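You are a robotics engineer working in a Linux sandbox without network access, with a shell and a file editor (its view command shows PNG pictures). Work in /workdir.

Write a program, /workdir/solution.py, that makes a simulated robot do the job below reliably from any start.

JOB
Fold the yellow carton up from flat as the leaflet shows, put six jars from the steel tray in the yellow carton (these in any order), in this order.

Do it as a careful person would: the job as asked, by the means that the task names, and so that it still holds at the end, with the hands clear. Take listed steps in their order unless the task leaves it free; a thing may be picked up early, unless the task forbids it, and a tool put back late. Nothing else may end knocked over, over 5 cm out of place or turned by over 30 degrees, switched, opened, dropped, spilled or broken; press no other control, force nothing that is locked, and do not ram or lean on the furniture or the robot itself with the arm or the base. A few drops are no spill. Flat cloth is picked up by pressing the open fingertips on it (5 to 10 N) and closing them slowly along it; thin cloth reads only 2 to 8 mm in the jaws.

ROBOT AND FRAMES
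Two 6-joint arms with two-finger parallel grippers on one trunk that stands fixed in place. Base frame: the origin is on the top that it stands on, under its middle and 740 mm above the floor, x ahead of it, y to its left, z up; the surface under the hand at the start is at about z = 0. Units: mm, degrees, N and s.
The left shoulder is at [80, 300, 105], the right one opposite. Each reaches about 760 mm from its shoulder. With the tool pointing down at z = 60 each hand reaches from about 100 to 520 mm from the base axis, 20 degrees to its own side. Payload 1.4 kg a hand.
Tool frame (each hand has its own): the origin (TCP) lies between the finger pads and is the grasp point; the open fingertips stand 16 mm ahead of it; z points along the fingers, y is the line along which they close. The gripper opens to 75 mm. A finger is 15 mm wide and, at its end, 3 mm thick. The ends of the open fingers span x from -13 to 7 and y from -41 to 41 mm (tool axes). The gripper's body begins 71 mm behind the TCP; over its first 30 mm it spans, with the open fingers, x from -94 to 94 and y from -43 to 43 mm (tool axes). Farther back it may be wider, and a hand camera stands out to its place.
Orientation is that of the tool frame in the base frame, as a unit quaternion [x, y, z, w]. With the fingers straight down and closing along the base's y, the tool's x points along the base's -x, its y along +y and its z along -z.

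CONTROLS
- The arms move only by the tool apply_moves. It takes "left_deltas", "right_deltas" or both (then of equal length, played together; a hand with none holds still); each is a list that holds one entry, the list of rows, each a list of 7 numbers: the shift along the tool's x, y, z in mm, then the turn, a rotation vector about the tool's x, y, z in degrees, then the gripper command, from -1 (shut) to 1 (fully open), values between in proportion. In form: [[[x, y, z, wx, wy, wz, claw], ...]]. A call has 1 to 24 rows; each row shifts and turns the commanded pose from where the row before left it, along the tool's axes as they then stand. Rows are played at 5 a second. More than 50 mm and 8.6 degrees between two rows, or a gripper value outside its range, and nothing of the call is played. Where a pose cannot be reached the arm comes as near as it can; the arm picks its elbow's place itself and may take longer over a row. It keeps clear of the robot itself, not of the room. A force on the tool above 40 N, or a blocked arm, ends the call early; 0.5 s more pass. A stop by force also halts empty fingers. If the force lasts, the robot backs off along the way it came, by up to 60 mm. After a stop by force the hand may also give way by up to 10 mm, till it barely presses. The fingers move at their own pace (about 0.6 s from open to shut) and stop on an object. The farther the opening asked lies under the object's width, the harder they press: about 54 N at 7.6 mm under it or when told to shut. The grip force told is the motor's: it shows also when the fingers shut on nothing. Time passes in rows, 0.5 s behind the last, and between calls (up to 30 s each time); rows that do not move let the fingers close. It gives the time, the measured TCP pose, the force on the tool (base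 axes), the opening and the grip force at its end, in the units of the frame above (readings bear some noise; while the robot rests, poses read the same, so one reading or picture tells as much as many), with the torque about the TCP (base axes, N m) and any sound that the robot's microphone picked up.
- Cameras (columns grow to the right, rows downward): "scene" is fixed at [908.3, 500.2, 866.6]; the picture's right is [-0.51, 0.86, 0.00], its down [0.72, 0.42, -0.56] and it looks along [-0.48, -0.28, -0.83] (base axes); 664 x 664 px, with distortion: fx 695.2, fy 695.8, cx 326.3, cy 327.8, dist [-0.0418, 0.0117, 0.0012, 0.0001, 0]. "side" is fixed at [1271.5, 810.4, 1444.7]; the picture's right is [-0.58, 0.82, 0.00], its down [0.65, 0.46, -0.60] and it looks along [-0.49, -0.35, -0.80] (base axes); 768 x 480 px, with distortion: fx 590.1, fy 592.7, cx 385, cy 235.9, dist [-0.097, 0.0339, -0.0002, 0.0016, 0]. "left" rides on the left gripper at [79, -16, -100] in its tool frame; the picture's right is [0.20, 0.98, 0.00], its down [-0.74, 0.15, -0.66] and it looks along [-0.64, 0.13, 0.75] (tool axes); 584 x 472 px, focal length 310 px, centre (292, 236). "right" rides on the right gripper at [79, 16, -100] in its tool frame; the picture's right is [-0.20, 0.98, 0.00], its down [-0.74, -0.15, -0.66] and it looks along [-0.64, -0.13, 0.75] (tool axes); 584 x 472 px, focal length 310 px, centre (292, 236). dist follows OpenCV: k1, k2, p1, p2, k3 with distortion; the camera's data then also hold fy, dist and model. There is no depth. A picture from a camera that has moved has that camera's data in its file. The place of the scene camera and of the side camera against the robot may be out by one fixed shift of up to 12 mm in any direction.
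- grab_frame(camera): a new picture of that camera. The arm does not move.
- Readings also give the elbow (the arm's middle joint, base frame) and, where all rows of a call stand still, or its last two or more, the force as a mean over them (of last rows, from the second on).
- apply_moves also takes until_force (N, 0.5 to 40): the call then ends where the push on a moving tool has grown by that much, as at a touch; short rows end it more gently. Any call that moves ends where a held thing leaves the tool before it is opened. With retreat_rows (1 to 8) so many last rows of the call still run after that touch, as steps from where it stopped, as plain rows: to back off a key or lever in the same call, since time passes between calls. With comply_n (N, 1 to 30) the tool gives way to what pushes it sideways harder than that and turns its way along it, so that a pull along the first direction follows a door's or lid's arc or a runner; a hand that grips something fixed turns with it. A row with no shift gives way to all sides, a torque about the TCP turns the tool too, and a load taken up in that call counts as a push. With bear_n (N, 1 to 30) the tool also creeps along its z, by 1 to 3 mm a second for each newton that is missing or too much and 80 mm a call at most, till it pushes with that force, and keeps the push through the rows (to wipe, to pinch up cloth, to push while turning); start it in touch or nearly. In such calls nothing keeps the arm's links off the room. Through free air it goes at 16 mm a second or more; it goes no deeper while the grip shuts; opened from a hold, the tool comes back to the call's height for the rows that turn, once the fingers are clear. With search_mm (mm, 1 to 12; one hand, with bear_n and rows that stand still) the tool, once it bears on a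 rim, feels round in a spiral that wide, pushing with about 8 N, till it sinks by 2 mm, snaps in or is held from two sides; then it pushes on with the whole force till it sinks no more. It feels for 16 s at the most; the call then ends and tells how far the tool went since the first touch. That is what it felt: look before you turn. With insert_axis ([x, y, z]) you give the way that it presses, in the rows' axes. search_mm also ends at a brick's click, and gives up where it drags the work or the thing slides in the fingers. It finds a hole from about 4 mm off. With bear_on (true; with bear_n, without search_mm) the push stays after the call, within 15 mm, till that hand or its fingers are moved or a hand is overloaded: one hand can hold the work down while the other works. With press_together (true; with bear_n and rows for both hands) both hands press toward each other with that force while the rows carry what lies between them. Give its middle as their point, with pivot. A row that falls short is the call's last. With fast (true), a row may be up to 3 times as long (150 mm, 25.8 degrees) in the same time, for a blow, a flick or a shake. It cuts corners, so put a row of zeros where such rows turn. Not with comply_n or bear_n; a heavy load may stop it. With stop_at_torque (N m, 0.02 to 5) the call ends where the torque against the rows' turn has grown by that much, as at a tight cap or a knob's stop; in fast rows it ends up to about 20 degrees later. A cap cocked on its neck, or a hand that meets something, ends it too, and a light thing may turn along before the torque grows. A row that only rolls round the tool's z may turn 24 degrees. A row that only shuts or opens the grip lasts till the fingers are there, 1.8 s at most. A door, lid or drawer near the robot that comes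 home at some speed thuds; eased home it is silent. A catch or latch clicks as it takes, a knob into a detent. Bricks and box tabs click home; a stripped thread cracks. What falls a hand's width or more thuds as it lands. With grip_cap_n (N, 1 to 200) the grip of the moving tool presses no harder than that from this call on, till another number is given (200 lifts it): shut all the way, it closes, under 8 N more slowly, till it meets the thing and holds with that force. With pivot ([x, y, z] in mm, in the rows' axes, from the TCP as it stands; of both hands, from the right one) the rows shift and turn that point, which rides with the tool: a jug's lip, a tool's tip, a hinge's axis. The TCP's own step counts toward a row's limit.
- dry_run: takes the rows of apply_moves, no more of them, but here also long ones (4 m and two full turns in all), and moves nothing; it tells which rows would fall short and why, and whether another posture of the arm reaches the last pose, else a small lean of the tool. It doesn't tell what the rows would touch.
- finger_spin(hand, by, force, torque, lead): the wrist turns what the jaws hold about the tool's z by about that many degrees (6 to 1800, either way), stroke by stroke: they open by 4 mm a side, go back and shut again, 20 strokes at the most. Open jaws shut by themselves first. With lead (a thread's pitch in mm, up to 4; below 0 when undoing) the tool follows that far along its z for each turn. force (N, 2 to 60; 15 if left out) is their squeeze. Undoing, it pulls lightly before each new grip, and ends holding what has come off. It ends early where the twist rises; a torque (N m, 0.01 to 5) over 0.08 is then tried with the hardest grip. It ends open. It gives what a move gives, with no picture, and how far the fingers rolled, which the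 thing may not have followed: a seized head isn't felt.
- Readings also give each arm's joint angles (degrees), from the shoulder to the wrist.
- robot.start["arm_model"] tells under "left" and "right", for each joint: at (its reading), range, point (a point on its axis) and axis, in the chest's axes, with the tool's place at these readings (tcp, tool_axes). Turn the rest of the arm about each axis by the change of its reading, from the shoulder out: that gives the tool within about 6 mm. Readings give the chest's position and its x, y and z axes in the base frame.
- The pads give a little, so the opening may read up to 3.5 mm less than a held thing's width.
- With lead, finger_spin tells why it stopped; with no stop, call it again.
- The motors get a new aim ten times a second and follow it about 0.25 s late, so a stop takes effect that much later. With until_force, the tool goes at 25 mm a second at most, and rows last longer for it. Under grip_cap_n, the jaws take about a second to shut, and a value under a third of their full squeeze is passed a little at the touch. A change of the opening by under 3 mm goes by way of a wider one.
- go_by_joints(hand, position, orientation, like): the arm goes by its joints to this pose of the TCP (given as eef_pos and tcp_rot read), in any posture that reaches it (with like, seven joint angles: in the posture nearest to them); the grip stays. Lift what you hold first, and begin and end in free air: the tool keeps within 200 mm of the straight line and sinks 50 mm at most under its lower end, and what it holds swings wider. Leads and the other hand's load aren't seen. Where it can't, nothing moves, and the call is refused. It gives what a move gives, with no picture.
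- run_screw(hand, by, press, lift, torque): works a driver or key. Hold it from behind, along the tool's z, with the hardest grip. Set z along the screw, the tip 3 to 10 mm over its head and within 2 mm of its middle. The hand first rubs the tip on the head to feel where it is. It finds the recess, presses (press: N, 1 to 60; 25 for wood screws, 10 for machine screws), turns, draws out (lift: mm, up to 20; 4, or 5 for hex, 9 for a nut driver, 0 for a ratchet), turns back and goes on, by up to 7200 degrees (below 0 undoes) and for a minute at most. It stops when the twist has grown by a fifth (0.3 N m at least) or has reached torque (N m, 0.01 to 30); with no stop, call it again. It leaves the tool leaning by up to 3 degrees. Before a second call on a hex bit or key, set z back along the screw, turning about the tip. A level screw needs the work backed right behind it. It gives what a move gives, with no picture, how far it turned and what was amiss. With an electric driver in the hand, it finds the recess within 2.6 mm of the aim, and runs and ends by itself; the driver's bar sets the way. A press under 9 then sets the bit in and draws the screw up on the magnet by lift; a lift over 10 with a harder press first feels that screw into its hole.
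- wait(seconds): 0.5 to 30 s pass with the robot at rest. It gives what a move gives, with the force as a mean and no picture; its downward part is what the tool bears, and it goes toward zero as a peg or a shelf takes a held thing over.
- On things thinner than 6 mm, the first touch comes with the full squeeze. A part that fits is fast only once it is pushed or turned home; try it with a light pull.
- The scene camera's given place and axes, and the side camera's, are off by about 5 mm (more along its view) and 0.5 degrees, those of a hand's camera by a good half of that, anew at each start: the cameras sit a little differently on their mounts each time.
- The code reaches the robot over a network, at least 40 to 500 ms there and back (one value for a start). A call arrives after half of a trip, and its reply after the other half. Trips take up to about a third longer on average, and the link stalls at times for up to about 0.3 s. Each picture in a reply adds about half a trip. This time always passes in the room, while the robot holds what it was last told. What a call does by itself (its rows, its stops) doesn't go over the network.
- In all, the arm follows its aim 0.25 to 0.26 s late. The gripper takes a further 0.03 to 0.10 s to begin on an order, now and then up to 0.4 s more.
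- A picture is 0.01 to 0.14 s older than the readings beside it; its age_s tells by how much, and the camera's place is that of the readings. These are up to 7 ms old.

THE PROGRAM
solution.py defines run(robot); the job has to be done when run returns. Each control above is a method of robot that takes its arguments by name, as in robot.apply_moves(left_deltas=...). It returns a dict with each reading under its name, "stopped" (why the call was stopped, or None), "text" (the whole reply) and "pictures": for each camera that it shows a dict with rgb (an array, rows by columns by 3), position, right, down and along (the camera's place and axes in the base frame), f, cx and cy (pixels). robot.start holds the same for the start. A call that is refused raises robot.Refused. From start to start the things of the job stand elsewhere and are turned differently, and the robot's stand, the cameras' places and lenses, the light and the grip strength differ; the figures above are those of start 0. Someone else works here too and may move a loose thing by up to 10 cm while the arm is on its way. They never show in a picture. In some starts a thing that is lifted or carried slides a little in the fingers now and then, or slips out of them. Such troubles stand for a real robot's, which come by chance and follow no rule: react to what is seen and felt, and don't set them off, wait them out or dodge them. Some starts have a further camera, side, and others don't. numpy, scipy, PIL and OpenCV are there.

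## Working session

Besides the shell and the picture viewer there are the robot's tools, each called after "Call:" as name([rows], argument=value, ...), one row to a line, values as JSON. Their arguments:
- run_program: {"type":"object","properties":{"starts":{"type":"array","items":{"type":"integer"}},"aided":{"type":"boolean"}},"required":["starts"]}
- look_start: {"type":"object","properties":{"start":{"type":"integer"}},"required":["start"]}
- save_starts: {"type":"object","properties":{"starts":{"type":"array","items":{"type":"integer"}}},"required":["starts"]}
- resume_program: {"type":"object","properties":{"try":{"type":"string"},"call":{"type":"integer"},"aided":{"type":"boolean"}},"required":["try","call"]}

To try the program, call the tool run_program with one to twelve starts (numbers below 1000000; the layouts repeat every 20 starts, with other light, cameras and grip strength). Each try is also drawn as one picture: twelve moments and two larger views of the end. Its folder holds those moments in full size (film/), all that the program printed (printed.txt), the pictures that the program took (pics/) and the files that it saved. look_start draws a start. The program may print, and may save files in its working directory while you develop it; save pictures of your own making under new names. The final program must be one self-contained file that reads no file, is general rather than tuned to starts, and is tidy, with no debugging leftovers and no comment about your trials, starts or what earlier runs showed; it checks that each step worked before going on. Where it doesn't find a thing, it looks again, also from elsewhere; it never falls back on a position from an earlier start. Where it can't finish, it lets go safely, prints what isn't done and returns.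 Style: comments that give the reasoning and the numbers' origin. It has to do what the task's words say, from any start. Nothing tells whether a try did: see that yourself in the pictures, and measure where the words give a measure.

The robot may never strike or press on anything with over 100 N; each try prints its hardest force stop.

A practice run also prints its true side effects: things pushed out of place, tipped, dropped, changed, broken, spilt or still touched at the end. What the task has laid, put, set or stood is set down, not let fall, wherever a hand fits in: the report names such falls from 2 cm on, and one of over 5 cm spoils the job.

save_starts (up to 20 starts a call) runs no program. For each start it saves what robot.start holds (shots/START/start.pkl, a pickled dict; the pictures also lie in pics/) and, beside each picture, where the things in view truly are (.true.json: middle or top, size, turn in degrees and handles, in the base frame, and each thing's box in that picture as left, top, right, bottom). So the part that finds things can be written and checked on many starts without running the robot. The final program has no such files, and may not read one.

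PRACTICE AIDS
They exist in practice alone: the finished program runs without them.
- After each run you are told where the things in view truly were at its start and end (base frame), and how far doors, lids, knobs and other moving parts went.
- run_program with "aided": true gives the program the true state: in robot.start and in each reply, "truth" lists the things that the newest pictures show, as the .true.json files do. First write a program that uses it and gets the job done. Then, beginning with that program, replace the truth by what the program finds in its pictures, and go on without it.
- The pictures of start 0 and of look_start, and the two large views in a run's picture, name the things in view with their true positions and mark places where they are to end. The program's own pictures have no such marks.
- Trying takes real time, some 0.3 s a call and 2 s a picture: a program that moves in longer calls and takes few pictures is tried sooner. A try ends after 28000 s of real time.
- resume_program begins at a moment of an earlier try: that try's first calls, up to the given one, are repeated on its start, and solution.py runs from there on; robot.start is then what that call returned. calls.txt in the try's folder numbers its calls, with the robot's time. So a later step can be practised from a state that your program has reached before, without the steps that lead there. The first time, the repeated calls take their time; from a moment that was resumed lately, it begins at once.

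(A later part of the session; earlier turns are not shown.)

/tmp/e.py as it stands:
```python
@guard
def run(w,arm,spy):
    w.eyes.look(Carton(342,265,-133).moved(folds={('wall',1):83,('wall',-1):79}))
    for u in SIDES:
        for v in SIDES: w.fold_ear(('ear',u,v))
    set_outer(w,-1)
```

```bash
cd /workdir && sed -n 290,540p src/g_fold.py; cat dev/hook.py; cat S L mk.sh
```

```text
            raise Trouble("there is no room to turn the carton")
        grip, places = legs[0]
        places = np.vstack([carton.place, places[1:-1], places[-1]])
        places[:, 2] = np.degrees(np.unwrap(np.radians(places[:, 2])))
        places[1:-1] = (places[:-2] + places[1:-1] + places[2:]) / 3
        arm.play(self.approach(grip.but(gap=44), 35) + carton.ways([grip] * 3))
        if self.holds():
            ways = [carton.moved(place).ways([grip.but(3 * Z)])[0] for place in places]
            arm.play(ways)
            here = arm.now
            carton = carton.moved(places[np.argmin([norm(w.p - here.p) + norm(rotvec(w.R.T @ here.R)) for w in ways])])
        self.let_go()
        self.eyes.look(carton)

    def bring(self, rate):
        """Moves the carton till it lies where the next step can be done; gives that step's style."""
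        for attempt in range(7):
            cost, style = rate(self.carton.place[None])
            if cost[0] < 350 + 150 * attempt:
                return style[0]
            standing = any(self.carton.folds["wall", side] > 50 for side in SIDES)
            (self.carry if standing else self.push)(rate)
        raise Trouble("the carton could not be brought into place")


class Folder(Work):
    """The leaflet's steps."""

    def __init__(self, arm, eyes):
        super().__init__(arm, eyes)
        self.clicked = set()

    def fold(self):
        def each(things, done, step, failure):
            left = list(things)
            while left:
                thing = left.pop(self.handiest(left))
                self.until(lambda: done(thing), lambda: step(thing), 5, failure)

        def over(deg):
            return lambda crease: self.carton.folds[crease] > deg

        walls, ears, ends = ([crease for crease in CREASES if crease[0] == name] for name in ("wall", "ear", "outer"))
        each(walls, over(68), self.raise_wall, "a long wall is not up")
        each(ears, over(62), self.fold_ear, "an ear is not folded in")
        each(ends, over(38), self.lift_end, "an outer end wall is not up")
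        each([("inner", side) for side in SIDES], self.locked, self.lock_end, "an end is not locked")

    def handiest(self, creases):
        """Which of these creases to work next: one that is in reach, else the one that faces the table's edge."""
        def effort(crease):
            cost = self.rating(crease)(self.carton.place[None])[0][0]
            return min(cost, 600) - 100 * (rot(Z, self.carton.place[2]) @ self.carton.hinge(
                ("outer", crease[1]) if crease[0] == "inner" else crease).out)[1]
        return np.argmin([effort(crease) for crease in creases])

    def rating(self, crease):
        return {"wall": self.wall_rating, "ear": self.ear_rating, "outer": self.lift_rating,
                "inner": self.lock_rating}[crease[0]](crease)

    def edge_rating(self, crease, length, depth, bend, styles, overhang, slack, swept):
        """For taking a flap where it overhangs the table's edge; a finger cannot get under it on the table."""
        arm, table, hinge = self.arm, self.table(), self.carton.hinge(crease)
        lie = flap_lie(self.carton, crease)

        def job(*style):
            return (catch_ways(hinge, length, depth, lie, *style)[:2] +
                    bend_ways(plain(hinge), lie[1], bend, length - depth, *style, 37))

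        def rate(places):
            cost, chosen = np.full(len(places), np.inf), np.zeros(len(places), int)
            facing = (rot(Z, places[:, 2]) @ hinge.out)[:, 1]
            for place in sorted({style[0] for style in styles}):
                tip = placed([hinge.point + place * hinge.along + length * hinge.out], places)[:, 0]
                over = tip[:, 1] - table.edge - 12 * np.sqrt(1 - np.minimum(facing ** 2, 1)) - overhang * facing
                near = np.flatnonzero((facing > 0.5) & (over > -6) & (over < slack))
                room = table.room(swept, places[near])
                near, room = near[room > 0], room[room > 0]
                some = np.flatnonzero(np.array(styles)[:, 0] == place)
                best, joints = best_style(arm, table, job, [styles[i] for i in some], places[near])
                price = (strain(joints) + np.maximum(0, 20 - room) ** 2 + abs(np.array(styles)[some[best]]) @ [0.5, 0, 4] +
                         np.maximum(0, 270 - places[near, 0]) ** 2 / 3 +  # nearer, the ears swing against the arm's foot
                         (over[near] - 8) ** 2 * np.where(over[near] < 8, 1, (20 / slack) ** 2))
                better = price < cost[near]
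                cost[near[better]], chosen[near[better]] = price[better], some[best[better]]
            return cost, chosen
        return rate

    def bend(self, crease, styles, length, depth, bend, hold, rest):
        """Takes a flap at the table's edge, bends it past where it is to stay, and leads it back.
        Gives the fold that it should be left with."""
        style = styles[self.bring(self.rating(crease))]
        arm, hinge, lie = self.arm, self.carton.hinge(crease), flap_lie(self.carton, crease)
        ways, slope = catch_ways(hinge, length, depth, lie, *style), catch_slope(lie)
        there = arm.play(self.approach(ways[0], 0) + self.carton.ways(arm.line(ways[0], ways[1], 12) + ways[2:]), insist=True)
        if not (there and self.holds() and (crease[0] == "wall" or self.deep_enough(crease, slope)) and
                self.play(bend_ways(plain(hinge), slope, bend, length - depth, *style))):
            return self.carton.folds[crease]
        arm.wait(hold)  # a crease that is held gives in further
        self.play(bend_ways(plain(hinge), bend, rest + 6, length - depth, *style))
        return rest

    # ------------------------------------------------------------ leaflet 2: the long walls

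    def wall_rating(self, wall):
        swept = np.vstack([self.carton.moved(folds={wall: deg}).rim() for deg in (15, 90, WALL_BEND)])
        return self.edge_rating(wall, WALL, WALL_DEPTH, WALL_BEND, WALL_STYLES, 34, 60, np.unique(swept, axis=0))

    def raise_wall(self, wall):
        rest = self.bend(wall, WALL_STYLES, WALL, WALL_DEPTH, WALL_BEND, 6, 81)
        self.let_go()
        self.eyes.look(self.carton.moved(folds={wall: rest}), [wall])

    # ------------------------------------------------------------ leaflet 3: the ears

    def ear_rating(self, ear):
        """A place is the better, the more of the other unfolded ears are in reach there too."""
        arm, carton, table = self.arm, self.carton, self.table()

        def rate(places):
            def reached(ear):
                job = ear_job(carton.hinge(ear), carton.folds[ear], EAR_BEND, 40)
                return best_style(arm, table, lambda *style: [job(*style)[0].but(back=20)] + job(*style), EAR_STYLES, places)
            chosen, joints = reached(ear)
            cost = strain(joints + 2)
            if len(places) > 1:
                for other in CREASES:
                    if other[0] == "ear" and other != ear and carton.folds[other] < 62:
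                        cost += np.minimum(strain(reached(other)[1] + 2), 500)
            return cost, chosen
        return rate

    def fold_ear(self, ear):
        style = EAR_STYLES[self.bring(self.rating(ear))]
        arm, hinge, rest = self.arm, self.carton.hinge(ear), self.carton.folds[ear]
        ways = ear_job(hinge, rest, EAR_BEND, 8)(*style)
        arm.play(self.approach(ways[0].but(gap=44), 35) + self.carton.ways([ways[0]] * 3))
        if self.holds() and self.play(ways[1:]):
            arm.wait(1)
            self.play(ear_job(hinge, EAR_BEND, 94, 8)(*style)[1:])
            rest = 82
        self.let_go(24)
        self.eyes.look(self.carton.moved(folds={ear: rest}), [ear])

    # ------------------------------------------------------------ leaflet 4: the outer end walls

    def lift_rating(self, outer):
        swept = np.vstack([self.carton.moved(folds={outer: deg}).rim() for deg in (15, 60)])
        return self.edge_rating(outer, END_LENGTH, END_DEPTH, END_BEND, LIFT_STYLES, 80, 100, np.unique(swept, axis=0))

    def deep_enough(self, outer, slope):
        """Whether the pinch reaches past the top crease; by as much as the carton was pushed away, it does not."""
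        pinched = self.carton.moved(folds=zip(end_creases(outer[1]), (slope, 0, 0)))
        seen, share = self.eyes.match(pinched)
        tip = [self.carton.hinge(outer).point, np.zeros(3)]
        (crease, middle), (moved, _) = pinched.world(tip), seen.world(tip)
        return share < 0.6 or (crease - moved) @ unit(crease - middle) < 12

    def lift_end(self, outer):
        rest = self.bend(outer, LIFT_STYLES, END_LENGTH, END_DEPTH, END_BEND, 4, 52)
        self.let_go(30, 85)
        self.eyes.look(self.carton.moved(folds={outer: rest}), end_creases(outer[1]))

    # ------------------------------------------------------------ leaflet 5: the inner walls

    def tucked(self, side):
        return sum(self.carton.folds[crease] for crease in end_creases(side)) > 225

    def locked(self, inner):
        return inner in self.clicked and self.tucked(inner[1])

    def lock_rating(self, inner):
        """The end must lie on the table, or the carton tips when it is pressed. It must face the table's edge:
        any other way, the forearm comes too near to the leaflet or to the arm's own foot."""
        arm, carton, table, side = self.arm, self.carton, self.table(), inner[1]
        tucked, drifted = self.tucked(side), carton.rim() - 15 * side * X  # the hand drags the carton a little

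        def job(_, sign, pitch):
            if tucked:
                return [seat_way(carton, side, sign, pitch).but(back=back) for back in (0, 40)]
            taken, rolled = roll_ways(carton, side, sign, pitch)
            return [taken[0].but(back=25)] + rolled[::-5][::-1] + press_ways(carton, side, sign, pitch)[::-6][::-1]

        def rate(places):
            cost, chosen = np.full(len(places), np.inf), np.zeros(len(places), int)
            inside = table.edge - placed([[side * HALF_U, v, 0] for v in (-40, 40)], places)[..., 1].max(1)
            askew = abs(wrap(places[:, 2] - 90 * side))
            near = np.flatnonzero((inside > 0) & (askew < 35))
            chosen[near], joints = best_style(arm, table, job, END_STYLES, places[near])
            cost[near] = (strain(joints) + 6 * abs(np.array(END_STYLES)[chosen[near], -1]) + askew[near] ** 2 / 2 +
                          np.maximum(0, 14 - inside[near]) ** 2 + np.clip(12 - table.room(drifted, places[near]), 0, 15) ** 2)
            return cost, chosen
        return rate

    def roll_end(self, side, style):
        """Rolls the inner wall over, and presses it down till the fingers stand astride both walls."""
        arm = self.arm
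        taken, rolled = roll_ways(self.carton, side, *style)
        there = arm.play(self.approach(taken[0], 30) + self.carton.ways(taken[1:]), insist=True)
        if not (there and self.holds() and self.play(rolled, insist=True) and self.holds()):
            return False
        # The carton has slid along with the hand.
        planned, = self.carton.ways([rolled_way(self.carton, side, *style)])
        self.eyes.carton = self.carton.moved(self.carton.place + (arm.now.p - planned.p) * [1, 1, 0])
        ways = press_ways(self.carton, side, *style)
        # The pauses between calls fall where one finger rests on the level wall.
        if not all(self.play(part, insist=True) for part in (ways[:16], ways[16:33])) or self.holds():
            return False  # if the fingers did not meet, the wall has got between them
        return all(self.play(part, insist=True) for part in (ways[33:43], ways[43:]))

    def seat_end(self, seat):
        """Squeezed hard, the two walls stand askew and the tabs stay over their slots. Held lightly and pushed
        down, the fingers slide on the outer wall and draw the inner one home. True if both walls were held."""
        arm, clicks = self.arm, self.arm.clicks
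        for squeeze in (10, 17):
            self.play([seat.but(force=-Z)] * 3, insist=True, grip_cap_n=200)
            if not (6 < arm.gap < 11 and arm.now.p[2] < seat.p[2] + 9):
                return False
            self.play([seat] * 3, insist=True, grip_cap_n=squeeze)
            for force in np.linspace(8, 15 + 1.1 * squeeze, 4):  # the fingers slide at about 1.5 times the squeeze
                if arm.clicks == clicks:
                    self.play([seat.but(force=-force * Z)] * 2, insist=True)
            if arm.clicks > clicks:
                break
            loose = arm.now.but(gap=13)
            arm.play([loose] * 2 + self.carton.ways([seat.but(gap=13)] * 2), insist=True, grip_cap_n=200)
        return True

    def lock_end(self, inner):
        arm, side = self.arm, inner[1]
        _, *style = END_STYLES[self.bring(self.rating(inner))]
        clicks, seat = arm.clicks, seat_way(self.carton, side, *style)
        astride = arm.play(self.approach(seat.but(gap=50), 55)) if self.tucked(side) else self.roll_end(side, style)
        held = astride and self.seat_end(seat)
        if arm.clicks > clicks:
            self.clicked.add(inner)
        arm.play([arm.now.but(gap=60)] * 2, insist=True, grip_cap_n=200)
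        self.let_go(60, 60)
        state = END_STATES[-1] if held and inner in self.clicked else END_STATES[-3]
        self.eyes.look(self.carton.moved(folds=zip(end_creases(side), state)), end_creases(side))




# ======== dev hooks
import pickle, os, time, traceback, sys
np.set_printoptions(precision=1, suppress=True, linewidth=200)
T0=time.time(); LOG=None; H={}; cv2.setNumThreads(1)
def log(*a):
    global LOG
    if LOG is None: LOG=open('log.txt','a')
    print(*a,file=LOG,flush=True)
NAMES={'front wall':('wall',1),'back wall':('wall',-1)}
for _n,_u in (('left',1),('right',-1)):
    NAMES.update({f'{_n} front ear':('ear',_u,1),f'{_n} back ear':('ear',_u,-1),f'{_n} outer wall':('outer',_u),f'{_n} wall top':('top',_u),f'{_n} inner wall':('inner',_u)})
def short(k): return k[0][0]+''.join('+' if x>0 else '-' for x in k[1:])
def fstr(f): return ' '.join(f'{short(k)}{f[k]:.0f}' for k in CREASES if k in f and abs(f[k])>2.5)
def ii(v): return str(np.round(v).astype(int).tolist()).replace(' ','')
def truth_of(things):
    T={t['name'].replace('yellow carton','').strip():t for t in things or []}
    if '' not in T: return None
    return np.array([*T['']['centre'][:2],wrap(T['']['yaw']-180.)]),{NAMES[k]:t['now'] for k,t in T.items() if k in NAMES},T['']['centre'][2],T['']['tilt']
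def tstr(t): return f"| {ii(t[0])}"+(f' z{t[2]:.0f}' if t[2]>2.5 else '')+(f' T{t[3]}' if t[3] else '')+' '+fstr(t[1]) if t else ''
def dump(name,o):
    with open(name,'ab') as fh: pickle.dump(o,fh)
def estate():
    e=H.get('eyes'); d={k:v for k,v in vars(e).items() if k not in('arm','view','carton')} if e else {}
    if e and hasattr(e,'carton'): d['carton']=(e.carton.place,e.carton.folds)
    return d
class Spy:
    def __init__(s,r): s.r=r; s.start=r.start; s.n=0; s.last=r.start; s.Refused=getattr(r,'Refused',ZeroDivisionError); s.prev=None
    def __getattr__(s,name):
        def f(**k):
            a=H['arm']; st=dict(n=s.n,aim_q=s.prev,zero=a.zero,shift=a.shift,eyes=estate(),locked=set(getattr(H.get('folder'),'clicked',())),home=getattr(H.get('packer'),'home',None))
            dump('state.pkl',st)
            o=getattr(s.r,name)(**k); s.n+=1; s.last=o
            if name=='grab_frame':
                if 'pictures' in o:
                    p=dict(o['pictures'][k['camera']]); p['rgb']=cv2.imencode('.jpg',p['rgb'][:,:,::-1],[1,97,cv2.IMWRITE_JPEG_SAMPLING_FACTOR,cv2.IMWRITE_JPEG_SAMPLING_FACTOR_444])[1]
                    dump('shots.pkl',dict(st,cam=k['camera'],n=s.n,pic=p,q=a.q,gap=a.gap,truth=o.get('truth')))
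            else:
                c=a.clicks; a.read(o); a.clicks=c; s.prev=(a.aim_q,a.aim_gap) if not o['stopped'] else (a.q,a.aim_gap)
                fr=[x for x in traceback.extract_stack()[:-1] if x.name not in('play','wait','f','<module>','<lambda>','g')]
                extra=[l[:110] for l in o['text'].split('\n') if l and not l.startswith(('left_','right_','chest','clock','left joints allow','right joints allow'))]
                if H.get('end') and o.get('truth'): log(s.n,section(a,o),*[x[-60:] for x in extra if 'so far' not in x]); return o
                log(s.n,f"{o['clock']:.0f}s",fr[-1].name,ii(a.now.p),'e'+ii(a.now.p-a.aim.p),'f'+ii(a.force),f'g{a.gap}',tstr(truth_of(o.get('truth'))),*extra)
            return o
        return f
def section(a,o):
    t=truth_of(o['truth']); side=H['end']; old=H.setdefault('tf',{}); old.update(t[1]); c=Carton(*(t[0]+H['off']),{**dict.fromkeys(CREASES,0.),**old})
    for k in end_creases(side): c.folds[k]=float(old.get(k,0))
    Rz=rot(Z,c.place[2]); loc=lambda p:(p-[*c.place[:2],0])@Rz; h=c.hinge(('outer',side)); inn=c.hinge(('inner',side)); out,up=inn.flap(c.folds['inner',side])
    w=a.now; ax=-(Rz.T@w.R[:,2]); lean=angle(ax[2],ax@h.out); sg=np.sign((Rz.T@w.R[:,1])@h.flap(lean)[1])
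    tips=[loc(w.p+w.R@[0,f*sg*a.gap/2,TIP])-[0,0,t[2]-1.5] for f in(-1,1)]
    p0=H.setdefault('p0',c.place.copy()); e=Rz.T@(w.p-a.aim.p)
    S=' '.join(f"{n}(r{(p-inn.point)@out:.0f} n{-(p-inn.point)@up:.0f})" for n,p in zip('AB',tips))
    return f"o{c.folds['outer',side]:.0f} t{c.folds['top',side]:.0f} i{c.folds['inner',side]:.0f} L{lean:.0f} g{a.gap:.0f}/{o['left_grasp_force']:.0f} {S} Ax{-(tips[0]-h.point)@h.out:.0f} z{tips[0][2]:.0f} e[{-e@h.out:.0f},{e[2]:.0f}] in{-(Rz.T@np.r_[(c.place-p0)[:2],0])@h.out:.0f}"+(f' T{t[3]}' if t[3] else '')
def wrapm(cls,name,after=None,before=None):
    f=getattr(cls,name)
    def g(self,*a,**k):
        if before: before(self,*a)
        t=time.process_time()
        try: r=f(self,*a,**k)
        except Trouble as e:
            if not getattr(e,'seen',0): log('  TROUBLE',name,e); e.seen=1
            raise
        if after: after(self,r,time.process_time()-t,*a)
        return r
    setattr(cls,name,g)
def _match(e,r,dt,guess,creases=()):
    c,sh=r; o=H['spy'].last; t=truth_of(o.get('truth')); d=''
    if t:
        off=c.place-t[0]; off[2]=wrap(off[2]); off=off-H.get('off',0)
        d='err'+ii(off)+' '+' '.join(f'{short(k)}:{c.folds[k]-v:.0f}' for k,v in t[1].items() if abs(c.folds[k]-v)>5)
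        J=np.array([x['centre'][:2] for x in o['truth'] if x['name']=='jar'])
        if 'packer' in H and len(J) and len(e.jars): d+=' jars '+' '.join(ii(j)+ii(j-J[norm(J-j).argmin()]-H.get('off',np.zeros(3))[:2]) for j in e.jars)+str([(x['centre'],x['tilt']) for x in o['truth'] if x['name']=='jar' and x['tilt']>3] or '')
    log(f'  {H["spy"].n} see',ii(c.place),fstr(c.folds) if creases else '',f'sh{sh:.2f} j{len(e.jars)} moved{ii(c.place-guess.place)} {dt:.1f}s',d)
def _survey(e,r,dt):
    t=truth_of(H['spy'].last.get('truth')) or truth_of(H['spy'].start.get('truth'))
    if t: H['off']=e.off=(e.carton.place-t[0])*[1,1,0]
    log('SURVEY',e.carton.place,'off',H.get('off'),'zero',e.arm.zero,e.arm.shift,e.errors,'edge',round(e.edge),'leaf',e.leaflet,'tray',e.tray,len(e.jars),f'{dt:.1f}s')
wrapm(Eyes,'match',_match); wrapm(Eyes,'survey',_survey)
for _c,_ns in ((Folder,'raise_wall fold_ear lift_end lock_end'),(Work,'push carry'),(Packer,'draw_tray return_tray move_jar')):
    for _n in _ns.split(): wrapm(_c,_n,before=lambda s,*a,_n=_n: log('>>',_n,*[short(x) if isinstance(x,tuple) else ii(x) if isinstance(x,np.ndarray) and x.ndim==1 else '' for x in a],f'@{H["spy"].n} cpu{time.process_time():.0f}'))
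wrapm(Work,'bring',lambda s,r,dt,*a: log('  style',r,'cost',a[0](s.carton.place[None])[0].round()))
wrapm(Packer,'take_stock',lambda s,r,dt,*a: log('  tray',ii(s.eyes.tray),'packed',len(s.packed())))
wrapm(Packer,'plan_jar',lambda s,r,dt,*a: log('  plan tilt',round(np.degrees(np.arccos(-r[0].R[2,2]))),'slot',ii(r[2].p),'top',round(r[1][-1].p[2]),f'{dt:.1f}s'))
wrapm(Work,'shove',before=lambda s,*a: log('  shove',ii(a[0]),ii(a[2])))
def _sec(s,side,*a): H['end']=side; H.pop('p0',None); H['tf']={}
def _unsec(*a): H['end']=None
wrapm(Folder,'roll_end',before=_sec); wrapm(Work,'let_go',before=_unsec); wrapm(Arm,'withdraw',before=_unsec)
def load_all(name):
    L=[]
    with open(name,'rb') as fh:
        try:
            while 1: L.append(pickle.load(fh))
        except EOFError: return L
def run(robot):
    spy=H['spy']=Spy(robot); arm=H['arm']=Arm(spy); eyes=H['eyes']=Eyes(arm); spy.prev=(arm.aim_q,arm.aim_gap)
    try:
        folder=H['folder']=Folder(arm,eyes)
        if spy.start['clock']>0:
            RESUME=H['resume']=min(RESUMES,key=lambda r:abs(spy.start['clock']-[float(l.split()[1]) for l in open(f'/workdir/runs/{r[0]}/calls.txt') if l.split()[0]==str(r[1])][0]))
            h=[h for h in load_all(f'/workdir/runs/{RESUME[0]}/state.pkl') if h['n']==RESUME[1]][0]
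            spy.n=h['n']; spy.prev=(arm.aim_q,arm.aim_gap)=h['aim_q']; arm.zero,arm.shift=h['zero'],h['shift']; vars(eyes).update(h['eyes']); eyes.carton=Carton(*eyes.carton[0],eyes.carton[1])
            folder.clicked=h['locked']|globals().get('LOCKED',set()); H['off']=getattr(eyes,'off',np.zeros(3)); log('resumed',RESUME,ii(arm.now.p-arm.aim.p))
            globals().get('first',lambda *a:0)(arm,eyes,folder)
        else: eyes.survey()
        folder.fold(); log('FOLDED')
        H['packer']=Packer(arm,eyes); H['packer'].pack(); log('DONE')
    except Exception as e:
        log('FAIL',[(x.name,x.lineno) for x in traceback.extract_tb(e.__traceback__)[1:] if x.name not in('g','<lambda>')],repr(e))
    log('real',round(time.time()-T0),'cpu',round(time.process_time()))
#!/bin/bash
# one-line story of each start of the latest run
r=${1:-$(ls /workdir/runs | tail -1 | cut -c1-3)}
python3 - $r <<'P'
import sys,glob,re
ab={'push':'P','carry':'C','raise_wall':'w','fold_ear':'e','lift_end':'l','lock_end':'k','draw_tray':'T','return_tray':'R','move_jar':'j','right_jar':'U'}
for d in sorted(glob.glob(f'/workdir/runs/{sys.argv[1]}_*')):
    o=''; 
    for l in open(d+'/log.txt'):
        w=l.split()
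        if l.startswith('>>'): o+=' '+ab.get(w[1],w[1])+(re.search(r'@(\d+)',l)[1])
        elif 'TROUBLE' in l: o+='!('+' '.join(w[2:])[:40]+')'
        elif 'click' in l: o+='*'*l.count('click')
        elif 'stopped' in l: o+='~' if 'left the tool' in l else '#'
        elif 'heard' in l: o+='{'+l.split('heard:')[1].strip()[:12]+'}'
        elif w and w[0] in('DONE','FAIL','real','FOLDED'): o+=' '+(l.strip()[-100:])
    print(d.split('/')[-1],o)
P
#!/bin/bash
# L start [from] [to] [width]: log of the latest run of that start, calls from..to
d=$(ls -d /workdir/runs/${R:-*}_start$1 | tail -1)
awk -v a=${2:-0} -v b=${3:-9999} '{ if ($1 ~ /^[0-9]+$/) n=$1; if (n>=a && n<=b) print }' $d/log.txt | cut -c1-${4:-200} | sed 's/  */ /g; s/stopped in row/STOP/; s/(left hand): //; s/; the commanded.*//'
#!/bin/bash
cd /workdir; cat src/[a-y]_*.py dev/hook.py ${1:-dev/e.py} > solution.py
```

```bash
cd /workdir && ./mk.sh && (NOISE=4 python3 dev/mock.py 0:10 > /tmp/m1.txt 2>&1 &) ; (NOISE=4 python3 dev/mock.py 10:20 > /tmp/m2.txt 2>&1 &); ./S 030; ./L 9 240 360 220
```

```text
030_start10  w35 P35 w49 C49 e64 e74 C74 e89 e97 l105 C105 l120 C120 k136 C136** k156 C156** FOLDED T179 j185 j193 j201 j209 j217 j225 R235 R243 DONE real 1052 cpu 79
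030_start11  w18 P18 w31 C31 e46 e54 C54 e69 e77 l85 C85 l100 C100 k116 C116** k137 C137** FOLDED C167 T174 j181 j189 j197 j205 j213 j221 R231 DONE real 1129 cpu 69
030_start2  w18 P18 w32 C32 e47 e55 C55 e70 e78 l86 C86 l101 C101 k117 C117 k135** k152 C152** FOLDED C173 T180 j187 j195 j203 j211 j221 j231 R239 DONE real 1084 cpu 71
030_start4  w18 P18 P24 w38 C38 e55 e63 e68 C68 e83 e91 l99 C99 l114 C114 k130 C130 k149 k160 C160 k177 C177 k194 C194 FAIL [('fold', 1391), ('each', 1382), ('until', 1262)] Trouble('an end is not locked') real 1016 cpu 78
030_start5  w18 P18 P24 w38 C38 e53 e61 C61 e77 e85 l93 C93 l108 C108 k124 C124** k145 C145** FOLDED T167 j173 j181 j189 j197 j207 j215 R225 DONE real 1035 cpu 72
030_start7  w52 P52 w66 C66 e87 e95 C95 e109 e117 l125 C125 l140 C140 k155 C155** k176 C176** FOLDED T200 j206 j214 j222 j230 j238 j246 R254 DONE real 1107 cpu 79
030_start8  w18 P18 w31 C31 e46 e54 C54 e69 e77 l85 C85 l100 C100 k116 C116 k133 k139 C139 k151 k157 FAIL [('fold', 1391), ('each', 1382), ('until', 1262)] Trouble('an end is not locked') real 759 cpu 65
030_start9  w18 P18 w32 C32 e47 e55 C55 e70 e78 l86 C86 l101 C101 k116 C116** k136 C136** FOLDED C158 T165 j176 j188 j200 j212 j224 R306 R321 R336 R348 ck', 1625), ('until', 1262)] Trouble('not all six jars are in the carton (a jar is not to be seen)') real 1495 cpu 114
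240 594s go [186,282,206] e[0,1,-5] f[0,-3,-4] g74.5 | [320,222,-105] w-86 e+-90 e--90 t+80 o-90 t-80 i-99
 241 see [322,221,255] sh0.99 j5 moved[0,0,0] 0.3s err[1,-2,0] e--:-6 jars [334,139][2,0] [372,288][2,-1] [273,236][3,1] [255,162][2,1] [295,309][2,1]
 tray [628,236,93] packed 5
242 597s withdraw [184,282,202] e[-2,1,-4] f[1,-1,1] g74.5 | [320,222,-105] w-86 e+-90 e--90 t+80 o-90 t-80 i-99
 243 see [322,221,255] sh0.99 j5 moved[0,0,0] 0.4s err[1,-2,0] e--:-6 jars [334,139][2,0] [372,288][2,0] [273,236][3,1] [255,162][2,1] [296,309][2,0]
 244 see [322,221,255] sh0.99 j5 moved[0,0,0] 0.3s err[1,-2,0] e--:-6 jars [334,139][2,0] [372,288][2,-1] [273,236][3,1] [254,162][2,1] [295,309][2,0]
245 602s go [111,395,139] e[-1,0,-1] f[0,-2,0] g74.5 | [320,222,-105] w-86 e+-90 e-+90 e--90 o-90 t-80 i-99
 246 see [322,221,255] sh0.99 j5 moved[0,0,0] 0.3s err[1,-2,0] e--:-6 e-+:-6 jars [334,139][2,0] [372,288][2,-1] [273,235][3,1] [254,162][2,0] [295,309][2,0]
247 606s go [186,282,206] e[0,1,-4] f[0,1,-1] g74.5 | [320,222,-105] w-86 e+-90 e--90 t+80 o-90 t-80 i-99
 248 see [322,222,255] sh0.99 j5 moved[0,0,0] 0.5s err[1,-2,0] e--:-6 jars [334,139][2,0] [372,288][2,0] [273,236][3,1] [254,162][2,1] [295,309][2,0]
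 tray [628,236,93] packed 5
249 608s withdraw [185,283,204] e[-1,1,-2] f[1,-1,2] g74.5 | [320,222,-105] w-86 e+-90 e--90 t+80 o-90 t-80 i-99
 250 see [322,221,255] sh0.99 j5 moved[0,0,0] 0.3s err[1,-2,0] e--:-6 jars [334,139][2,0] [373,288][2,0] [273,236][3,1] [255,162][2,1] [296,309][2,1]
 251 see [322,221,255] sh0.99 j5 moved[0,0,0] 0.3s err[1,-2,0] e--:-6 jars [334,139][2,0] [372,288][2,0] [273,236][3,1] [254,162][2,1] [296,309][2,0]
252 613s go [110,397,138] e[-1,2,-2] f[0,-1,1] g74.5 | [320,222,-105] w-86 e+-90 e-+90 e--90 o-90 t-80 i-99
 253 see [322,221,255] sh0.99 j5 moved[0,0,0] 0.5s err[1,-2,0] e--:-6 e-+:-7 jars [334,139][2,0] [372,288][2,-1] [273,235][3,1] [254,162][2,0] [295,309][2,0]
254 617s go [186,281,207] e[0,1,-4] f[1,0,0] g74.5 | [320,222,-105] w-86 e+-90 e--90 t+80 o-90 t-80 i-99
 255 see [322,221,255] sh0.99 j5 moved[0,0,0] 0.5s err[1,-2,0] e--:-6 jars [334,139][2,0] [372,288][2,-1] [273,236][3,1] [255,162][2,1] [295,309][2,0]
 tray [628,236,93] packed 5
256 620s withdraw [186,282,205] e[0,1,-2] f[1,-1,1] g74.5 | [320,222,-105] w-86 e+-90 e--90 t+80 o-90 t-80 i-99
 257 see [322,221,255] sh0.99 j5 moved[0,0,0] 0.5s err[1,-2,0] e--:-6 jars [334,139][2,0] [372,288][2,-1] [273,236][3,1] [255,162][2,1] [295,309][2,0]
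 258 see [322,221,255] sh0.99 j5 moved[0,0,0] 0.3s err[1,-2,0] e--:-6 jars [334,139][2,0] [372,288][2,0] [273,236][3,1] [255,162][2,1] [296,309][2,0]
259 625s go [110,397,138] e[-1,1,-2] f[1,-1,1] g74.5 | [320,222,-105] w-86 e+-90 e-+90 e--90 o-90 t-80 i-99
 260 see [322,221,255] sh0.99 j5 moved[0,0,0] 0.4s err[1,-2,0] e--:-6 e-+:-7 jars [372,288][2,-1] [334,139][2,0] [273,235][3,1] [254,162][1,0] [295,309][2,0]
261 629s go [187,283,207] e[0,2,-4] f[-1,-2,-2] g74.5 | [320,222,-105] w-86 e+-90 e--90 t+80 o-90 t-80 i-99
 262 see [322,222,255] sh0.99 j5 moved[0,0,0] 0.4s err[1,-2,0] e--:-6 jars [334,139][2,1] [372,288][2,0] [273,236][3,1] [255,162][2,1] [296,309][2,0]
 tray [628,236,93] packed 5
263 632s withdraw [186,286,204] e[-1,3,-2] f[1,-1,2] g74.5 | [320,222,-105] w-86 e+-90 e--90 t+80 o-90 t-80 i-99
 264 see [322,221,255] sh0.99 j5 moved[0,0,0] 0.4s err[1,-2,0] e--:-6 jars [334,139][2,1] [373,289][2,0] [274,236][3,2] [255,162][2,1] [296,309][2,1]
 265 see [322,221,255] sh0.99 j5 moved[0,0,0] 0.4s err[1,-2,0] e--:-6 jars [334,139][2,0] [373,288][2,-1] [274,236][3,2] [255,162][2,1] [296,309][2,0]
266 637s go [111,396,137] e[0,1,-3] f[-1,0,1] g74.5 | [320,222,-105] w-86 e+-90 e-+90 e--90 o-90 t-80 i-99
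 267 see [322,221,255] sh0.99 j5 moved[0,0,0] 0.4s err[1,-2,0] e--:-6 e-+:-7 jars [334,139][2,0] [372,288][2,-1] [273,235][3,1] [254,162][2,0] [295,309][2,0]
268 641s go [184,281,206] e[-2,0,-5] f[0,0,0] g74.5 | [320,222,-105] w-86 e+-90 e--90 t+80 o-90 t-80 i-99
 269 see [322,221,255] sh0.99 j5 moved[0,0,0] 0.4s err[1,-2,0] e--:-6 jars [334,139][2,0] [372,288][2,0] [273,236][3,1] [255,162][2,1] [296,309][2,0]
 tray [628,236,93] packed 5
270 643s withdraw [182,282,202] e[-2,1,-4] f[1,0,1] g74.5 | [320,222,-105] w-86 e+-90 e--90 t+80 o-90 t-80 i-99
 271 see [322,221,255] sh0.99 j5 moved[0,0,0] 0.4s err[1,-2,0] e--:-6 jars [334,139][2,0] [372,288][2,-1] [273,236][3,1] [255,162][2,1] [295,309][2,0]
 272 see [322,221,255] sh0.99 j5 moved[0,0,0] 0.4s err[1,-2,0] e--:-6 jars [334,139][2,0] [372,288][2,0] [273,236][3,1] [255,162][2,1] [296,309][2,0]
273 648s go [109,395,138] e[-2,0,-2] f[0,-2,0] g74.5 | [320,222,-105] w-86 e+-90 e-+90 e--90 o-90 t-80 i-99
 274 see [322,221,255] sh0.99 j5 moved[0,0,0] 0.4s err[1,-2,0] e--:-6 e-+:-7 jars [334,139][2,0] [372,288][2,-1] [273,235][3,1] [254,162][2,0] [295,309][2,0]
275 652s go [186,282,207] e[0,1,-4] f[2,2,-1] g74.5 | [320,222,-105] w-86 e+-90 e--90 t+80 o-90 t-80 i-99
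 276 see [322,222,255] sh0.99 j5 moved[0,0,0] 0.4s err[1,-2,0] e--:-6 jars [334,139][2,0] [372,289][2,0] [273,236][3,1] [255,162][2,1] [296,309][2,0]
 tray [628,236,93] packed 5
277 655s withdraw [185,283,205] e[-1,1,-2] f[1,-2,1] g74.5 | [320,222,-105] w-86 e+-90 e--90 t+80 o-90 t-80 i-99
 278 see [322,221,255] sh0.99 j5 moved[0,0,0] 0.4s err[1,-2,0] e--:-6 jars [334,139][2,0] [372,288][2,-1] [273,236][3,1] [255,162][2,1] [296,309][2,0]
 279 see [322,221,255] sh0.99 j5 moved[0,0,0] 0.5s err[1,-2,0] e--:-6 jars [334,139][2,0] [372,288][2,0] [273,236][3,1] [255,162][2,1] [296,309][2,0]
280 660s go [109,396,137] e[-2,0,-3] f[1,0,0] g74.5 | [320,222,-105] w-86 e+-90 e-+90 e--90 o-90 t-80 i-99
 281 see [322,221,255] sh0.99 j5 moved[0,0,0] 0.4s err[1,-2,0] e--:-6 e-+:-7 jars [334,139][2,0] [372,288][2,-1] [273,235][3,1] [254,162][2,0] [295,309][2,0]
282 664s go [186,282,206] e[0,1,-5] f[0,2,-2] g74.5 | [320,222,-105] w-86 e+-90 e--90 t+80 o-90 t-80 i-99
 283 see [322,221,255] sh0.99 j5 moved[0,0,0] 0.4s err[1,-2,0] e--:-6 jars [334,139][2,0] [372,288][2,-1] [273,236][3,1] [255,162][2,1] [295,309][2,1]
 tray [628,236,93] packed 5
284 667s withdraw [184,283,202] e[-2,1,-4] f[0,0,1] g74.5 | [320,222,-105] w-86 e+-90 e--90 t+80 o-90 t-80 i-99
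 285 see [322,221,255] sh0.99 j5 moved[0,0,0] 0.4s err[1,-2,0] e--:-6 jars [334,139][2,0] [372,288][2,-1] [273,236][3,1] [255,162][2,1] [296,309][2,0]
 286 see [322,221,255] sh0.99 j5 moved[0,0,0] 0.4s err[1,-2,0] e--:-6 jars [334,139][2,0] [372,288][2,-1] [273,236][3,1] [255,162][2,1] [296,309][2,0]
287 672s go [109,396,138] e[-2,1,-2] f[1,0,0] g74.5 | [320,222,-105] w-86 e+-90 e-+90 e--90 o-90 t-80 i-99
 288 see [322,221,255] sh0.99 j5 moved[0,0,0] 0.5s err[1,-2,0] e--:-6 e-+:-7 jars [334,139][2,0] [372,288][2,-1] [273,235][3,1] [254,162][2,0] [295,309][2,0]
289 676s go [186,283,205] e[0,2,-5] f[0,0,0] g74.5 | [320,222,-105] w-86 e+-90 e--90 t+80 o-90 t-80 i-99
 290 see [322,221,255] sh0.99 j5 moved[0,0,0] 0.4s err[1,-2,0] e--:-6 jars [334,139][2,0] [373,288][2,0] [273,236][3,2] [255,162][2,1] [295,309][2,1]
 tray [628,236,93] packed 5
291 679s withdraw [185,286,202] e[-1,3,-3] f[1,0,1] g74.5 | [320,222,-105] w-86 e+-90 e--90 t+80 o-90 t-80 i-99
 292 see [322,221,255] sh0.99 j5 moved[0,0,0] 0.5s err[1,-2,0] e--:-6 t-:5 jars [334,139][2,0] [372,288][2,0] [274,236][3,2] [255,162][2,1] [296,309][2,0]
 293 see [322,221,255] sh0.99 j5 moved[0,0,0] 0.4s err[1,-2,0] e--:-6 t-:5 jars [334,139][2,0] [372,288][2,0] [274,236][3,1] [255,162][2,1] [296,309][2,0]
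294 684s go [110,397,138] e[-2,2,-2] f[-2,0,1] g74.5 | [320,222,-105] w-86 e+-90 e-+90 e--90 o-90 t-80 i-99
 295 see [322,221,255] sh0.99 j5 moved[0,0,0] 0.4s err[1,-2,0] e--:-6 e-+:-7 jars [334,139][2,0] [372,288][2,-1] [273,235][3,1] [254,162][2,0] [295,309][2,0]
296 688s go [185,283,205] e[-2,2,-6] f[1,1,-2] g74.5 | [320,222,-105] w-86 e+-90 e--90 t+80 o-90 t-80 i-99
 297 see [322,221,255] sh0.99 j5 moved[0,0,0] 0.3s err[1,-2,0] e--:-6 jars [334,139][2,0] [373,288][2,0] [273,236][3,1] [254,162][2,1] [296,309][2,0]
 tray [628,236,93] packed 5
298 690s withdraw [183,285,201] e[-2,3,-4] f[1,-1,2] g74.5 | [320,222,-105] w-86 e+-90 e--90 t+80 o-90 t-80 i-99
 299 see [322,221,255] sh0.99 j5 moved[0,0,0] 0.4s err[1,-2,0] e--:-6 jars [334,139][2,0] [372,288][2,0] [273,236][3,1] [255,162][2,1] [296,309][2,0]
 300 see [322,221,255] sh0.99 j5 moved[0,0,0] 0.4s err[1,-2,0] e--:-6 jars [334,139][2,0] [373,288][2,0] [273,236][3,1] [254,162][2,1] [296,309][2,0]
301 695s go [108,397,138] e[-3,2,-2] f[1,0,0] g74.5 | [320,222,-105] w-86 e+-90 e-+90 e--90 o-90 t-80 i-99
 302 see [322,221,255] sh0.99 j5 moved[0,0,0] 0.4s err[1,-2,0] e--:-6 e-+:-7 jars [334,139][2,0] [372,288][2,-1] [273,235][3,1] [254,162][2,1] [295,309][2,0]
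303 699s go [185,283,205] e[-2,2,-6] f[1,1,-1] g74.5 | [320,222,-105] w-86 e+-90 e--90 t+80 o-90 t-80 i-99
 304 see [322,221,255] sh0.99 j5 moved[0,0,0] 0.4s err[1,-2,0] e--:-6 jars [334,139][2,0] [372,288][2,-1] [273,236][3,1] [255,162][2,1] [296,309][2,0]
 tray [628,236,93] packed 5
305 702s withdraw [183,285,201] e[-2,2,-4] f[1,-1,2] g74.5 | [320,222,-105] w-86 e+-90 e--90 t+80 o-90 t-80 i-99
 306 see [322,221,255] sh0.99 j5 moved[0,0,0] 0.4s err[1,-2,0] e--:-6 jars [334,139][2,0] [372,288][2,0] [273,236][3,1] [254,162][2,1] [296,309][2,0]
>> return_tray [724,54,91] @306 cpu91
 307 see [322,221,255] sh0.99 j5 moved[0,0,0] 0.3s err[1,-2,0] e--:-6 jars [334,139][2,0] [372,288][2,0] [273,236][3,1] [255,162][2,1] [296,309][2,0]
308 706s go [108,397,136] e[-3,2,-4] f[1,-2,0] g74.5 | [320,222,-105] w-86 e+-90 e-+90 e--90 o-90 t-80 i-99
 309 see [322,221,255] sh0.99 j5 moved[0,0,0] 0.5s err[1,-2,0] e--:-6 e-+:-7 jars [334,139][2,0] [372,288][2,-1] [273,235][3,1] [254,162][2,0] [295,309][2,0]
310 711s go [183,284,206] e[-3,4,-5] f[0,1,0] g74.5 | [320,222,-105] w-86 e+-90 e--90 t+80 o-90 t-80 i-99
 311 see [322,222,255] sh0.99 j5 moved[0,0,0] 0.4s err[1,-2,0] e--:-6 jars [334,139][2,0] [372,288][2,0] [273,236][3,1] [255,162][2,1] [296,309][2,1]
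 tray [633,229,93] packed 5
 shove [557,364,4] [665,195,4]
312 718s shove [549,376,61] e[-3,1,2] f[-10,-1,-2] g0.0 | [320,222,-105] w+86 e-+90 e--90 o-90 t-80 i-99
314 725s shove [636,230,23] e[-1,8,3] f[-2,0,0] g0.0 | [320,222,-105] w+86 e++90 e-+90 o-90 t-80 i-99
315 726s shove [656,199,23] e[-1,9,4] f[-5,1,1] g0.0 | [320,222,-105] w+86 e++90 e-+90 o-90 i-99
316 728s shove [651,208,64] e[-1,5,-4] f[-1,0,-3] g0.0 | [320,222,-105] w+86 e++90 e-+90 o-90 t-80 i-99
 317 see [321,221,255] sh0.98 j3 moved[0,0,0] 0.3s err[1,-2,0] e-+:-7 jars [334,139][3,1] [254,162][2,1] [273,236][2,2]
318 734s go [109,400,136] e[-2,5,-4] f[1,0,0] g74.5 | [320,222,-105] w-86 e+-90 e-+90 e--90 o-90 t-80 i-99
 319 see [322,221,255] sh0.99 j5 moved[0,0,0] 0.3s err[1,-2,0] e--:-6 e-+:-7 jars [334,139][2,0] [372,288][2,-1] [273,235][3,1] [254,162][2,1] [295,309][2,0]
320 738s go [184,284,204] e[-3,4,-7] f[0,1,-1] g74.5 | [320,222,-105] w-86 e+-90 e--90 t+80 o-90 t-80 i-99
 321 see [322,222,255] sh0.99 j5 moved[0,0,0] 0.4s err[1,-2,0] e--:-6 jars [334,139][2,0] [372,288][2,0] [273,236][3,1] [255,162][2,1] [296,309][2,0]
 tray [639,164,92] packed 5
>> return_tray [724,54,91] @321 cpu98
 322 see [322,221,255] sh0.99 j5 moved[0,0,0] 0.3s err[1,-2,0] e--:-6 jars [334,139][2,0] [373,288][2,0] [273,236][3,1] [254,163][2,1] [296,309][2,0]
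323 744s go [108,396,137] e[-3,1,-3] f[0,-1,0] g74.5 | [320,222,-105] w-86 e+-90 e-+90 e--90 o-90 t-80 i-99
 324 see [322,221,255] sh0.99 j5 moved[0,0,0] 0.4s err[1,-2,0] e--:-6 e-+:-7 jars [334,139][2,0] [372,288][2,-1] [273,235][3,1] [254,162][2,0] [295,309][2,0]
325 748s go [184,284,205] e[-2,3,-6] f[1,2,0] g74.5 | [320,222,-105] w-86 e+-90 e--90 t+80 o-90 t-80 i-99
 326 see [322,221,255] sh0.99 j5 moved[0,0,0] 0.5s err[1,-2,0] e--:-6 jars [334,139][2,0] [372,288][2,-1] [273,236][3,1] [255,163][2,1] [296,309][2,0]
 tray [639,227,92] packed 5
 shove [565,363,4] [666,199,4]
327 754s shove [556,379,61] e[-4,5,2] f[2,0,2] g0.0 | [320,222,-105] w+86 e-+90 e--90 o-90 t-80 i-99
329 761s shove [643,228,24] e[-1,10,5] f[-6,2,0] g0.0 | [320,222,-105] w+86 e++90 e-+90 o-90 t-80 i-99
330 762s shove [655,203,23] e[-2,9,4] f[-2,1,0] g0.0 | [320,222,-105] w+86 e-+90 o-90 t-80 i-99
331 764s shove [650,216,66] e[-2,8,-2] f[3,-1,-2] g0.0 | [320,222,-105] w+86 e++90 e-+90 o-90 t-80 i-99
 332 see [321,221,255] sh0.98 j3 moved[0,0,0] 0.3s err[1,-2,0] e-+:-7 jars [334,139][3,1] [254,162][2,1] [273,235][3,1]
333 770s go [108,401,137] e[-3,5,-3] f[2,1,1] g74.5 | [320,222,-105] w-86 e+-90 e-+90 e--90 o-90 t-80 i-99
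 334 see [322,221,255] sh0.99 j5 moved[0,0,0] 0.4s err[1,-2,0] e--:-6 e-+:-7 jars [334,139][2,0] [372,288][2,-1] [273,235][3,0] [254,162][2,0] [295,309][2,0]
335 774s go [183,284,205] e[-3,3,-6] f[0,2,-1] g74.5 | [320,222,-105] w-86 e+-90 e--90 t+80 o-90 t-80 i-99
 336 see [322,222,255] sh0.99 j5 moved[0,0,0] 0.5s err[1,-2,0] e--:-6 t-:5 jars [334,139][2,0] [372,288][2,0] [273,236][3,1] [254,162][2,1] [296,309][2,0]
 tray [641,165,91] packed 5
>> return_tray [724,54,91] @336 cpu104
 337 see [322,221,255] sh0.99 j5 moved[0,0,0] 0.3s err[1,-2,0] e--:-6 t-:5 jars [334,139][2,0] [372,288][2,0] [273,236][3,1] [255,162][2,1] [296,309][2,1]
338 780s go [107,397,136] e[-4,2,-4] f[1,-1,0] g74.5 | [320,222,-105] w-86 e+-90 e-+90 e--90 o-90 t-80 i-99
 339 see [322,221,255] sh0.99 j5 moved[0,0,0] 0.3s err[1,-2,0] e--:-6 e-+:-7 jars [334,139][2,0] [372,288][2,0] [273,235][3,1] [254,162][2,0] [295,309][2,0]
340 784s go [184,285,204] e[-3,4,-7] f[0,1,0] g74.5 | [320,222,-105] w-86 e+-90 e--90 t+80 o-90 t-80 i-99
 341 see [322,221,255] sh0.99 j5 moved[0,0,0] 0.4s err[1,-2,0] e--:-6 jars [373,289][2,0] [334,139][2,0] [273,236][3,1] [255,162][2,1] [296,309][2,0]
 tray [641,225,93] packed 5
 shove [564,359,4] [669,198,4]
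342 793s shove [557,376,63] e[-2,5,4] f[-5,-2,0] g0.2 | [320,222,-105] w+86 e-+90 e--90 o-90 t-80 i-99
344 799s shove [643,235,24] e[-1,17,3] f[8,2,0] g0.2 | [320,222,-105] w+86 e++90 e-+90 o-90 t-80 i-99
345 801s shove [657,212,21] e[-2,17,1] f[-10,2,1] g0.2 | [320,222,-105] w+86 e-+90 o-90 t-80 i-99
346 802s shove [662,206,22] e[-1,17,2] f[1,2,0] g0.2 | [320,222,-105] w+86 e-+90 o-90 t-80 i-99
347 803s shove [656,217,62] e[-3,6,-5] f[-6,1,-2] g0.2 | [320,222,-105] w+86 e-+90 o-90 t-80 i-99
 348 see [322,222,255] sh1.00 j6 moved[1,1,0] 0.4s err[2,-1,0] e-+:-7 jars [733,162][0,1] [334,140][3,1] [273,236][3,1] [254,162][2,1] [296,309][2,1] [373,290][3,1]
 tray [710,69,104] packed 5
>> return_tray [724,54,91] @348 cpu110
 349 see [323,223,255] sh1.00 j6 moved[0,1,0] 0.4s err[2,-1,0] e-+:-7 jars [733,162][0,1] [334,140][3,1] [254,162][2,1] [273,236][3,1] [296,309][2,0] [373,290][3,1]
 tray [710,69,104] packed 5
 shove [591,157,4] [630,167,4]
350 813s shove [574,191,151] e[-3,8,-4] f[-3,1,-3] g0.2 | [320,222,-105] w+86 e++90 e-+90 o-90 t-80 i-99
351 817s shove [573,163,64] e[-1,8,5] f[8,-3,1] g0.2 | [320,222,-105] w+86 e++90 e-+90 o-90 t-80 i-99
353 821s shove [619,177,24] e[-6,4,0] f[-8,1,0] g0.2 | [320,222,-105] w+86 e++90 e-+90 o-90 t-80 i-99
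354 822s shove [610,180,66] e[-3,5,-3] f[0,0,-3] g0.2 | [320,222,-105] w+86 e++90 e-+90 o-90 t-80 i-99
 355 see [322,222,255] sh0.99 j4 moved[0,-1,0] 0.5s err[2,-1,0] e-+:-7 jars [766,163][0,1] [334,139][3,1] [372,288][2,0] [254,162][2,1]
356 829s go [142,432,147] e[-3,7,-3] f[1,0,0] g75.0 | [320,222,-105] w-86 e+-90 e-+90 e--90 o-90 t-80 i-99
357 831s go [108,401,136] e[-3,5,-3] f[-1,0,0] g75.0 | [320,222,-105] w-86 e+-90 e-+90 e--90 o-90 t-80 i-99
 358 see [322,222,255] sh1.00 j6 moved[0,0,0] 0.4s err[1,-2,0] e--:-6 e-+:-7 jars [766,163][0,1] [334,139][2,0] [372,288][2,-1] [273,235][3,1] [254,162][2,0] [295,309][2,0]
 tray [733,70,97] packed 5
FAIL [('pack', 1625), ('until', 1262)] Trouble('not all six jars are in the carton (a jar is not to be seen)')
real 1495 cpu 114
```

```bash
cd /workdir && cat > dev/t13.py <<'E'
import pickle,sys,glob,numpy as np
def load_all(name):
    L=[]
    with open(name,'rb') as fh:
        try:
            while 1: L.append(pickle.load(fh))
        except EOFError: return L
for d in sorted(sum([glob.glob(f'/workdir/runs/{r}*') for r in sys.argv[1:]],[])):
    last=None; o=[]
    for s in load_all(d+'/shots.pkl'):
        t=[x for x in s['truth'] or [] if 'tray' in x['name']]
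        if t:
            c=(*t[0]['centre'],round(t[0]['yaw'])%180)
            if last is None or np.abs(np.array(c)-last).max()>3: o.append(f"{s['n']}:{[round(v) for v in c]}".replace(' ','')); last=np.array(c); T=t[0]
    print(d.split('/')[-1],*o)
print(T)
E
python3 dev/t13.py 029 030; ls runs/030_start9 runs/030_start9/film; grep -h "shove \[" runs/030_start{2,5,7,10,11}/log.txt | grep ",4\] "
```

```text
029_start1 168:[695,93,7,91] 171:[606,209,7,80] 229:[662,100,7,99] 238:[693,104,7,94]
029_start11 31:[699,120,7,87]
029_start12 169:[669,165,7,179] 173:[595,182,7,179] 227:[672,163,7,175]
029_start2
029_start4
029_start5 27:[667,219,7,171]
029_start6 169:[780,206,7,172] 173:[634,230,7,173] 227:[781,210,7,173]
029_start8
030_start10 181:[718,168,7,166] 185:[621,189,7,167] 241:[627,188,7,168] 249:[721,171,7,169]
030_start11 177:[699,120,7,87] 181:[592,119,7,86] 237:[702,123,7,91]
030_start2 183:[667,135,7,0] 187:[583,129,7,179] 245:[669,147,7,178]
030_start4 44:[659,183,7,5]
030_start5 169:[667,219,7,171] 173:[636,239,7,1] 231:[671,231,7,171]
030_start7 202:[731,142,7,175] 206:[592,146,7,174] 260:[730,126,7,172]
030_start8
030_start9 168:[723,52,7,4] 172:[628,234,7,2] 332:[634,229,7,2] 348:[714,64,7,14] 355:[736,67,7,8]
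{'name': 'steel tray', 'centre': [736.0, 67.0, 7.0], 'size': [190.0, 280.0, 14.0], 'yaw': 8.0, 'tilt': 0, 'foot_top_z': [0.0, 14.0]}
runs/030_start9:
calls.txt
film
film.png
log.txt
pics
printed.txt
shots.pkl
solution.py
state.pkl

runs/030_start9/film:
00_0s.png
01_481s.png
02_609s.png
03_644s.png
04_679s.png
05_695s.png
06_707s.png
07_740s.png
08_775s.png
09_793s.png
10_817s.png
11_832s.png
  shove [575,135,4] [495,135,4]
184 422s shove [512,132,22] e[50,-5,29] f[7,-1,4] g0.0 | [335,220,-97] w+86 e++90 e-+90 o+90 t+81 i+98
185 423s shove [493,132,21] e[46,-5,27] f[-1,2,4] g0.0 | [335,220,-97] w+86 e++90 e-+90 o+90 t+81 i+98
  shove [485,100,4] [570,123,4]
21 35s shove [209,142,18] e[15,-21,9] f[2,-5,3] g0.0 | [273,293,4] 
  shove [581,278,4] [542,284,4]
  shove [532,353,4] [596,355,4]
53 84s shove [365,36,58] e[1,1,3] f[0,-1,3] g0.0 | [376,190,4] 
  shove [655,145,4] [511,155,4]
  shove [520,151,4] [647,137,4]
39 64s shove [331,128,17] e[7,-16,9] f[1,-4,4] g0.0 | [367,271,-1] 
  shove [633,181,4] [532,203,4]
183 403s shove [534,203,21] e[50,-9,28] f[9,-2,4] g0.0 | [356,209,-90] w+86 e++90 e-+90 o+90 t+80 i+99 i-97
  shove [541,204,4] [627,186,4]
237 505s shove [528,209,64] e[1,2,4] f[2,0,3] g0.2 | [356,209,-90] w+86 e++90 e-+90 i+99 o-90 t-82 i-97
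239 509s shove [622,191,27] e[1,3,4] f[1,0,1] g0.2 | [356,209,-90] w+86 e++90 e-+90 o+90 t+80 i+99
  shove [547,203,4] [633,185,4]
  shove [552,125,4] [449,131,4]
178 456s shove [457,121,21] e[41,-13,25] f[12,-4,4] g0.0 | [320,202,-112] w+86 e++90 e-+90 o+90 t+81 i+98 stops so far: 1, the hardest at 40 N
  shove [446,100,4] [550,95,4]
```

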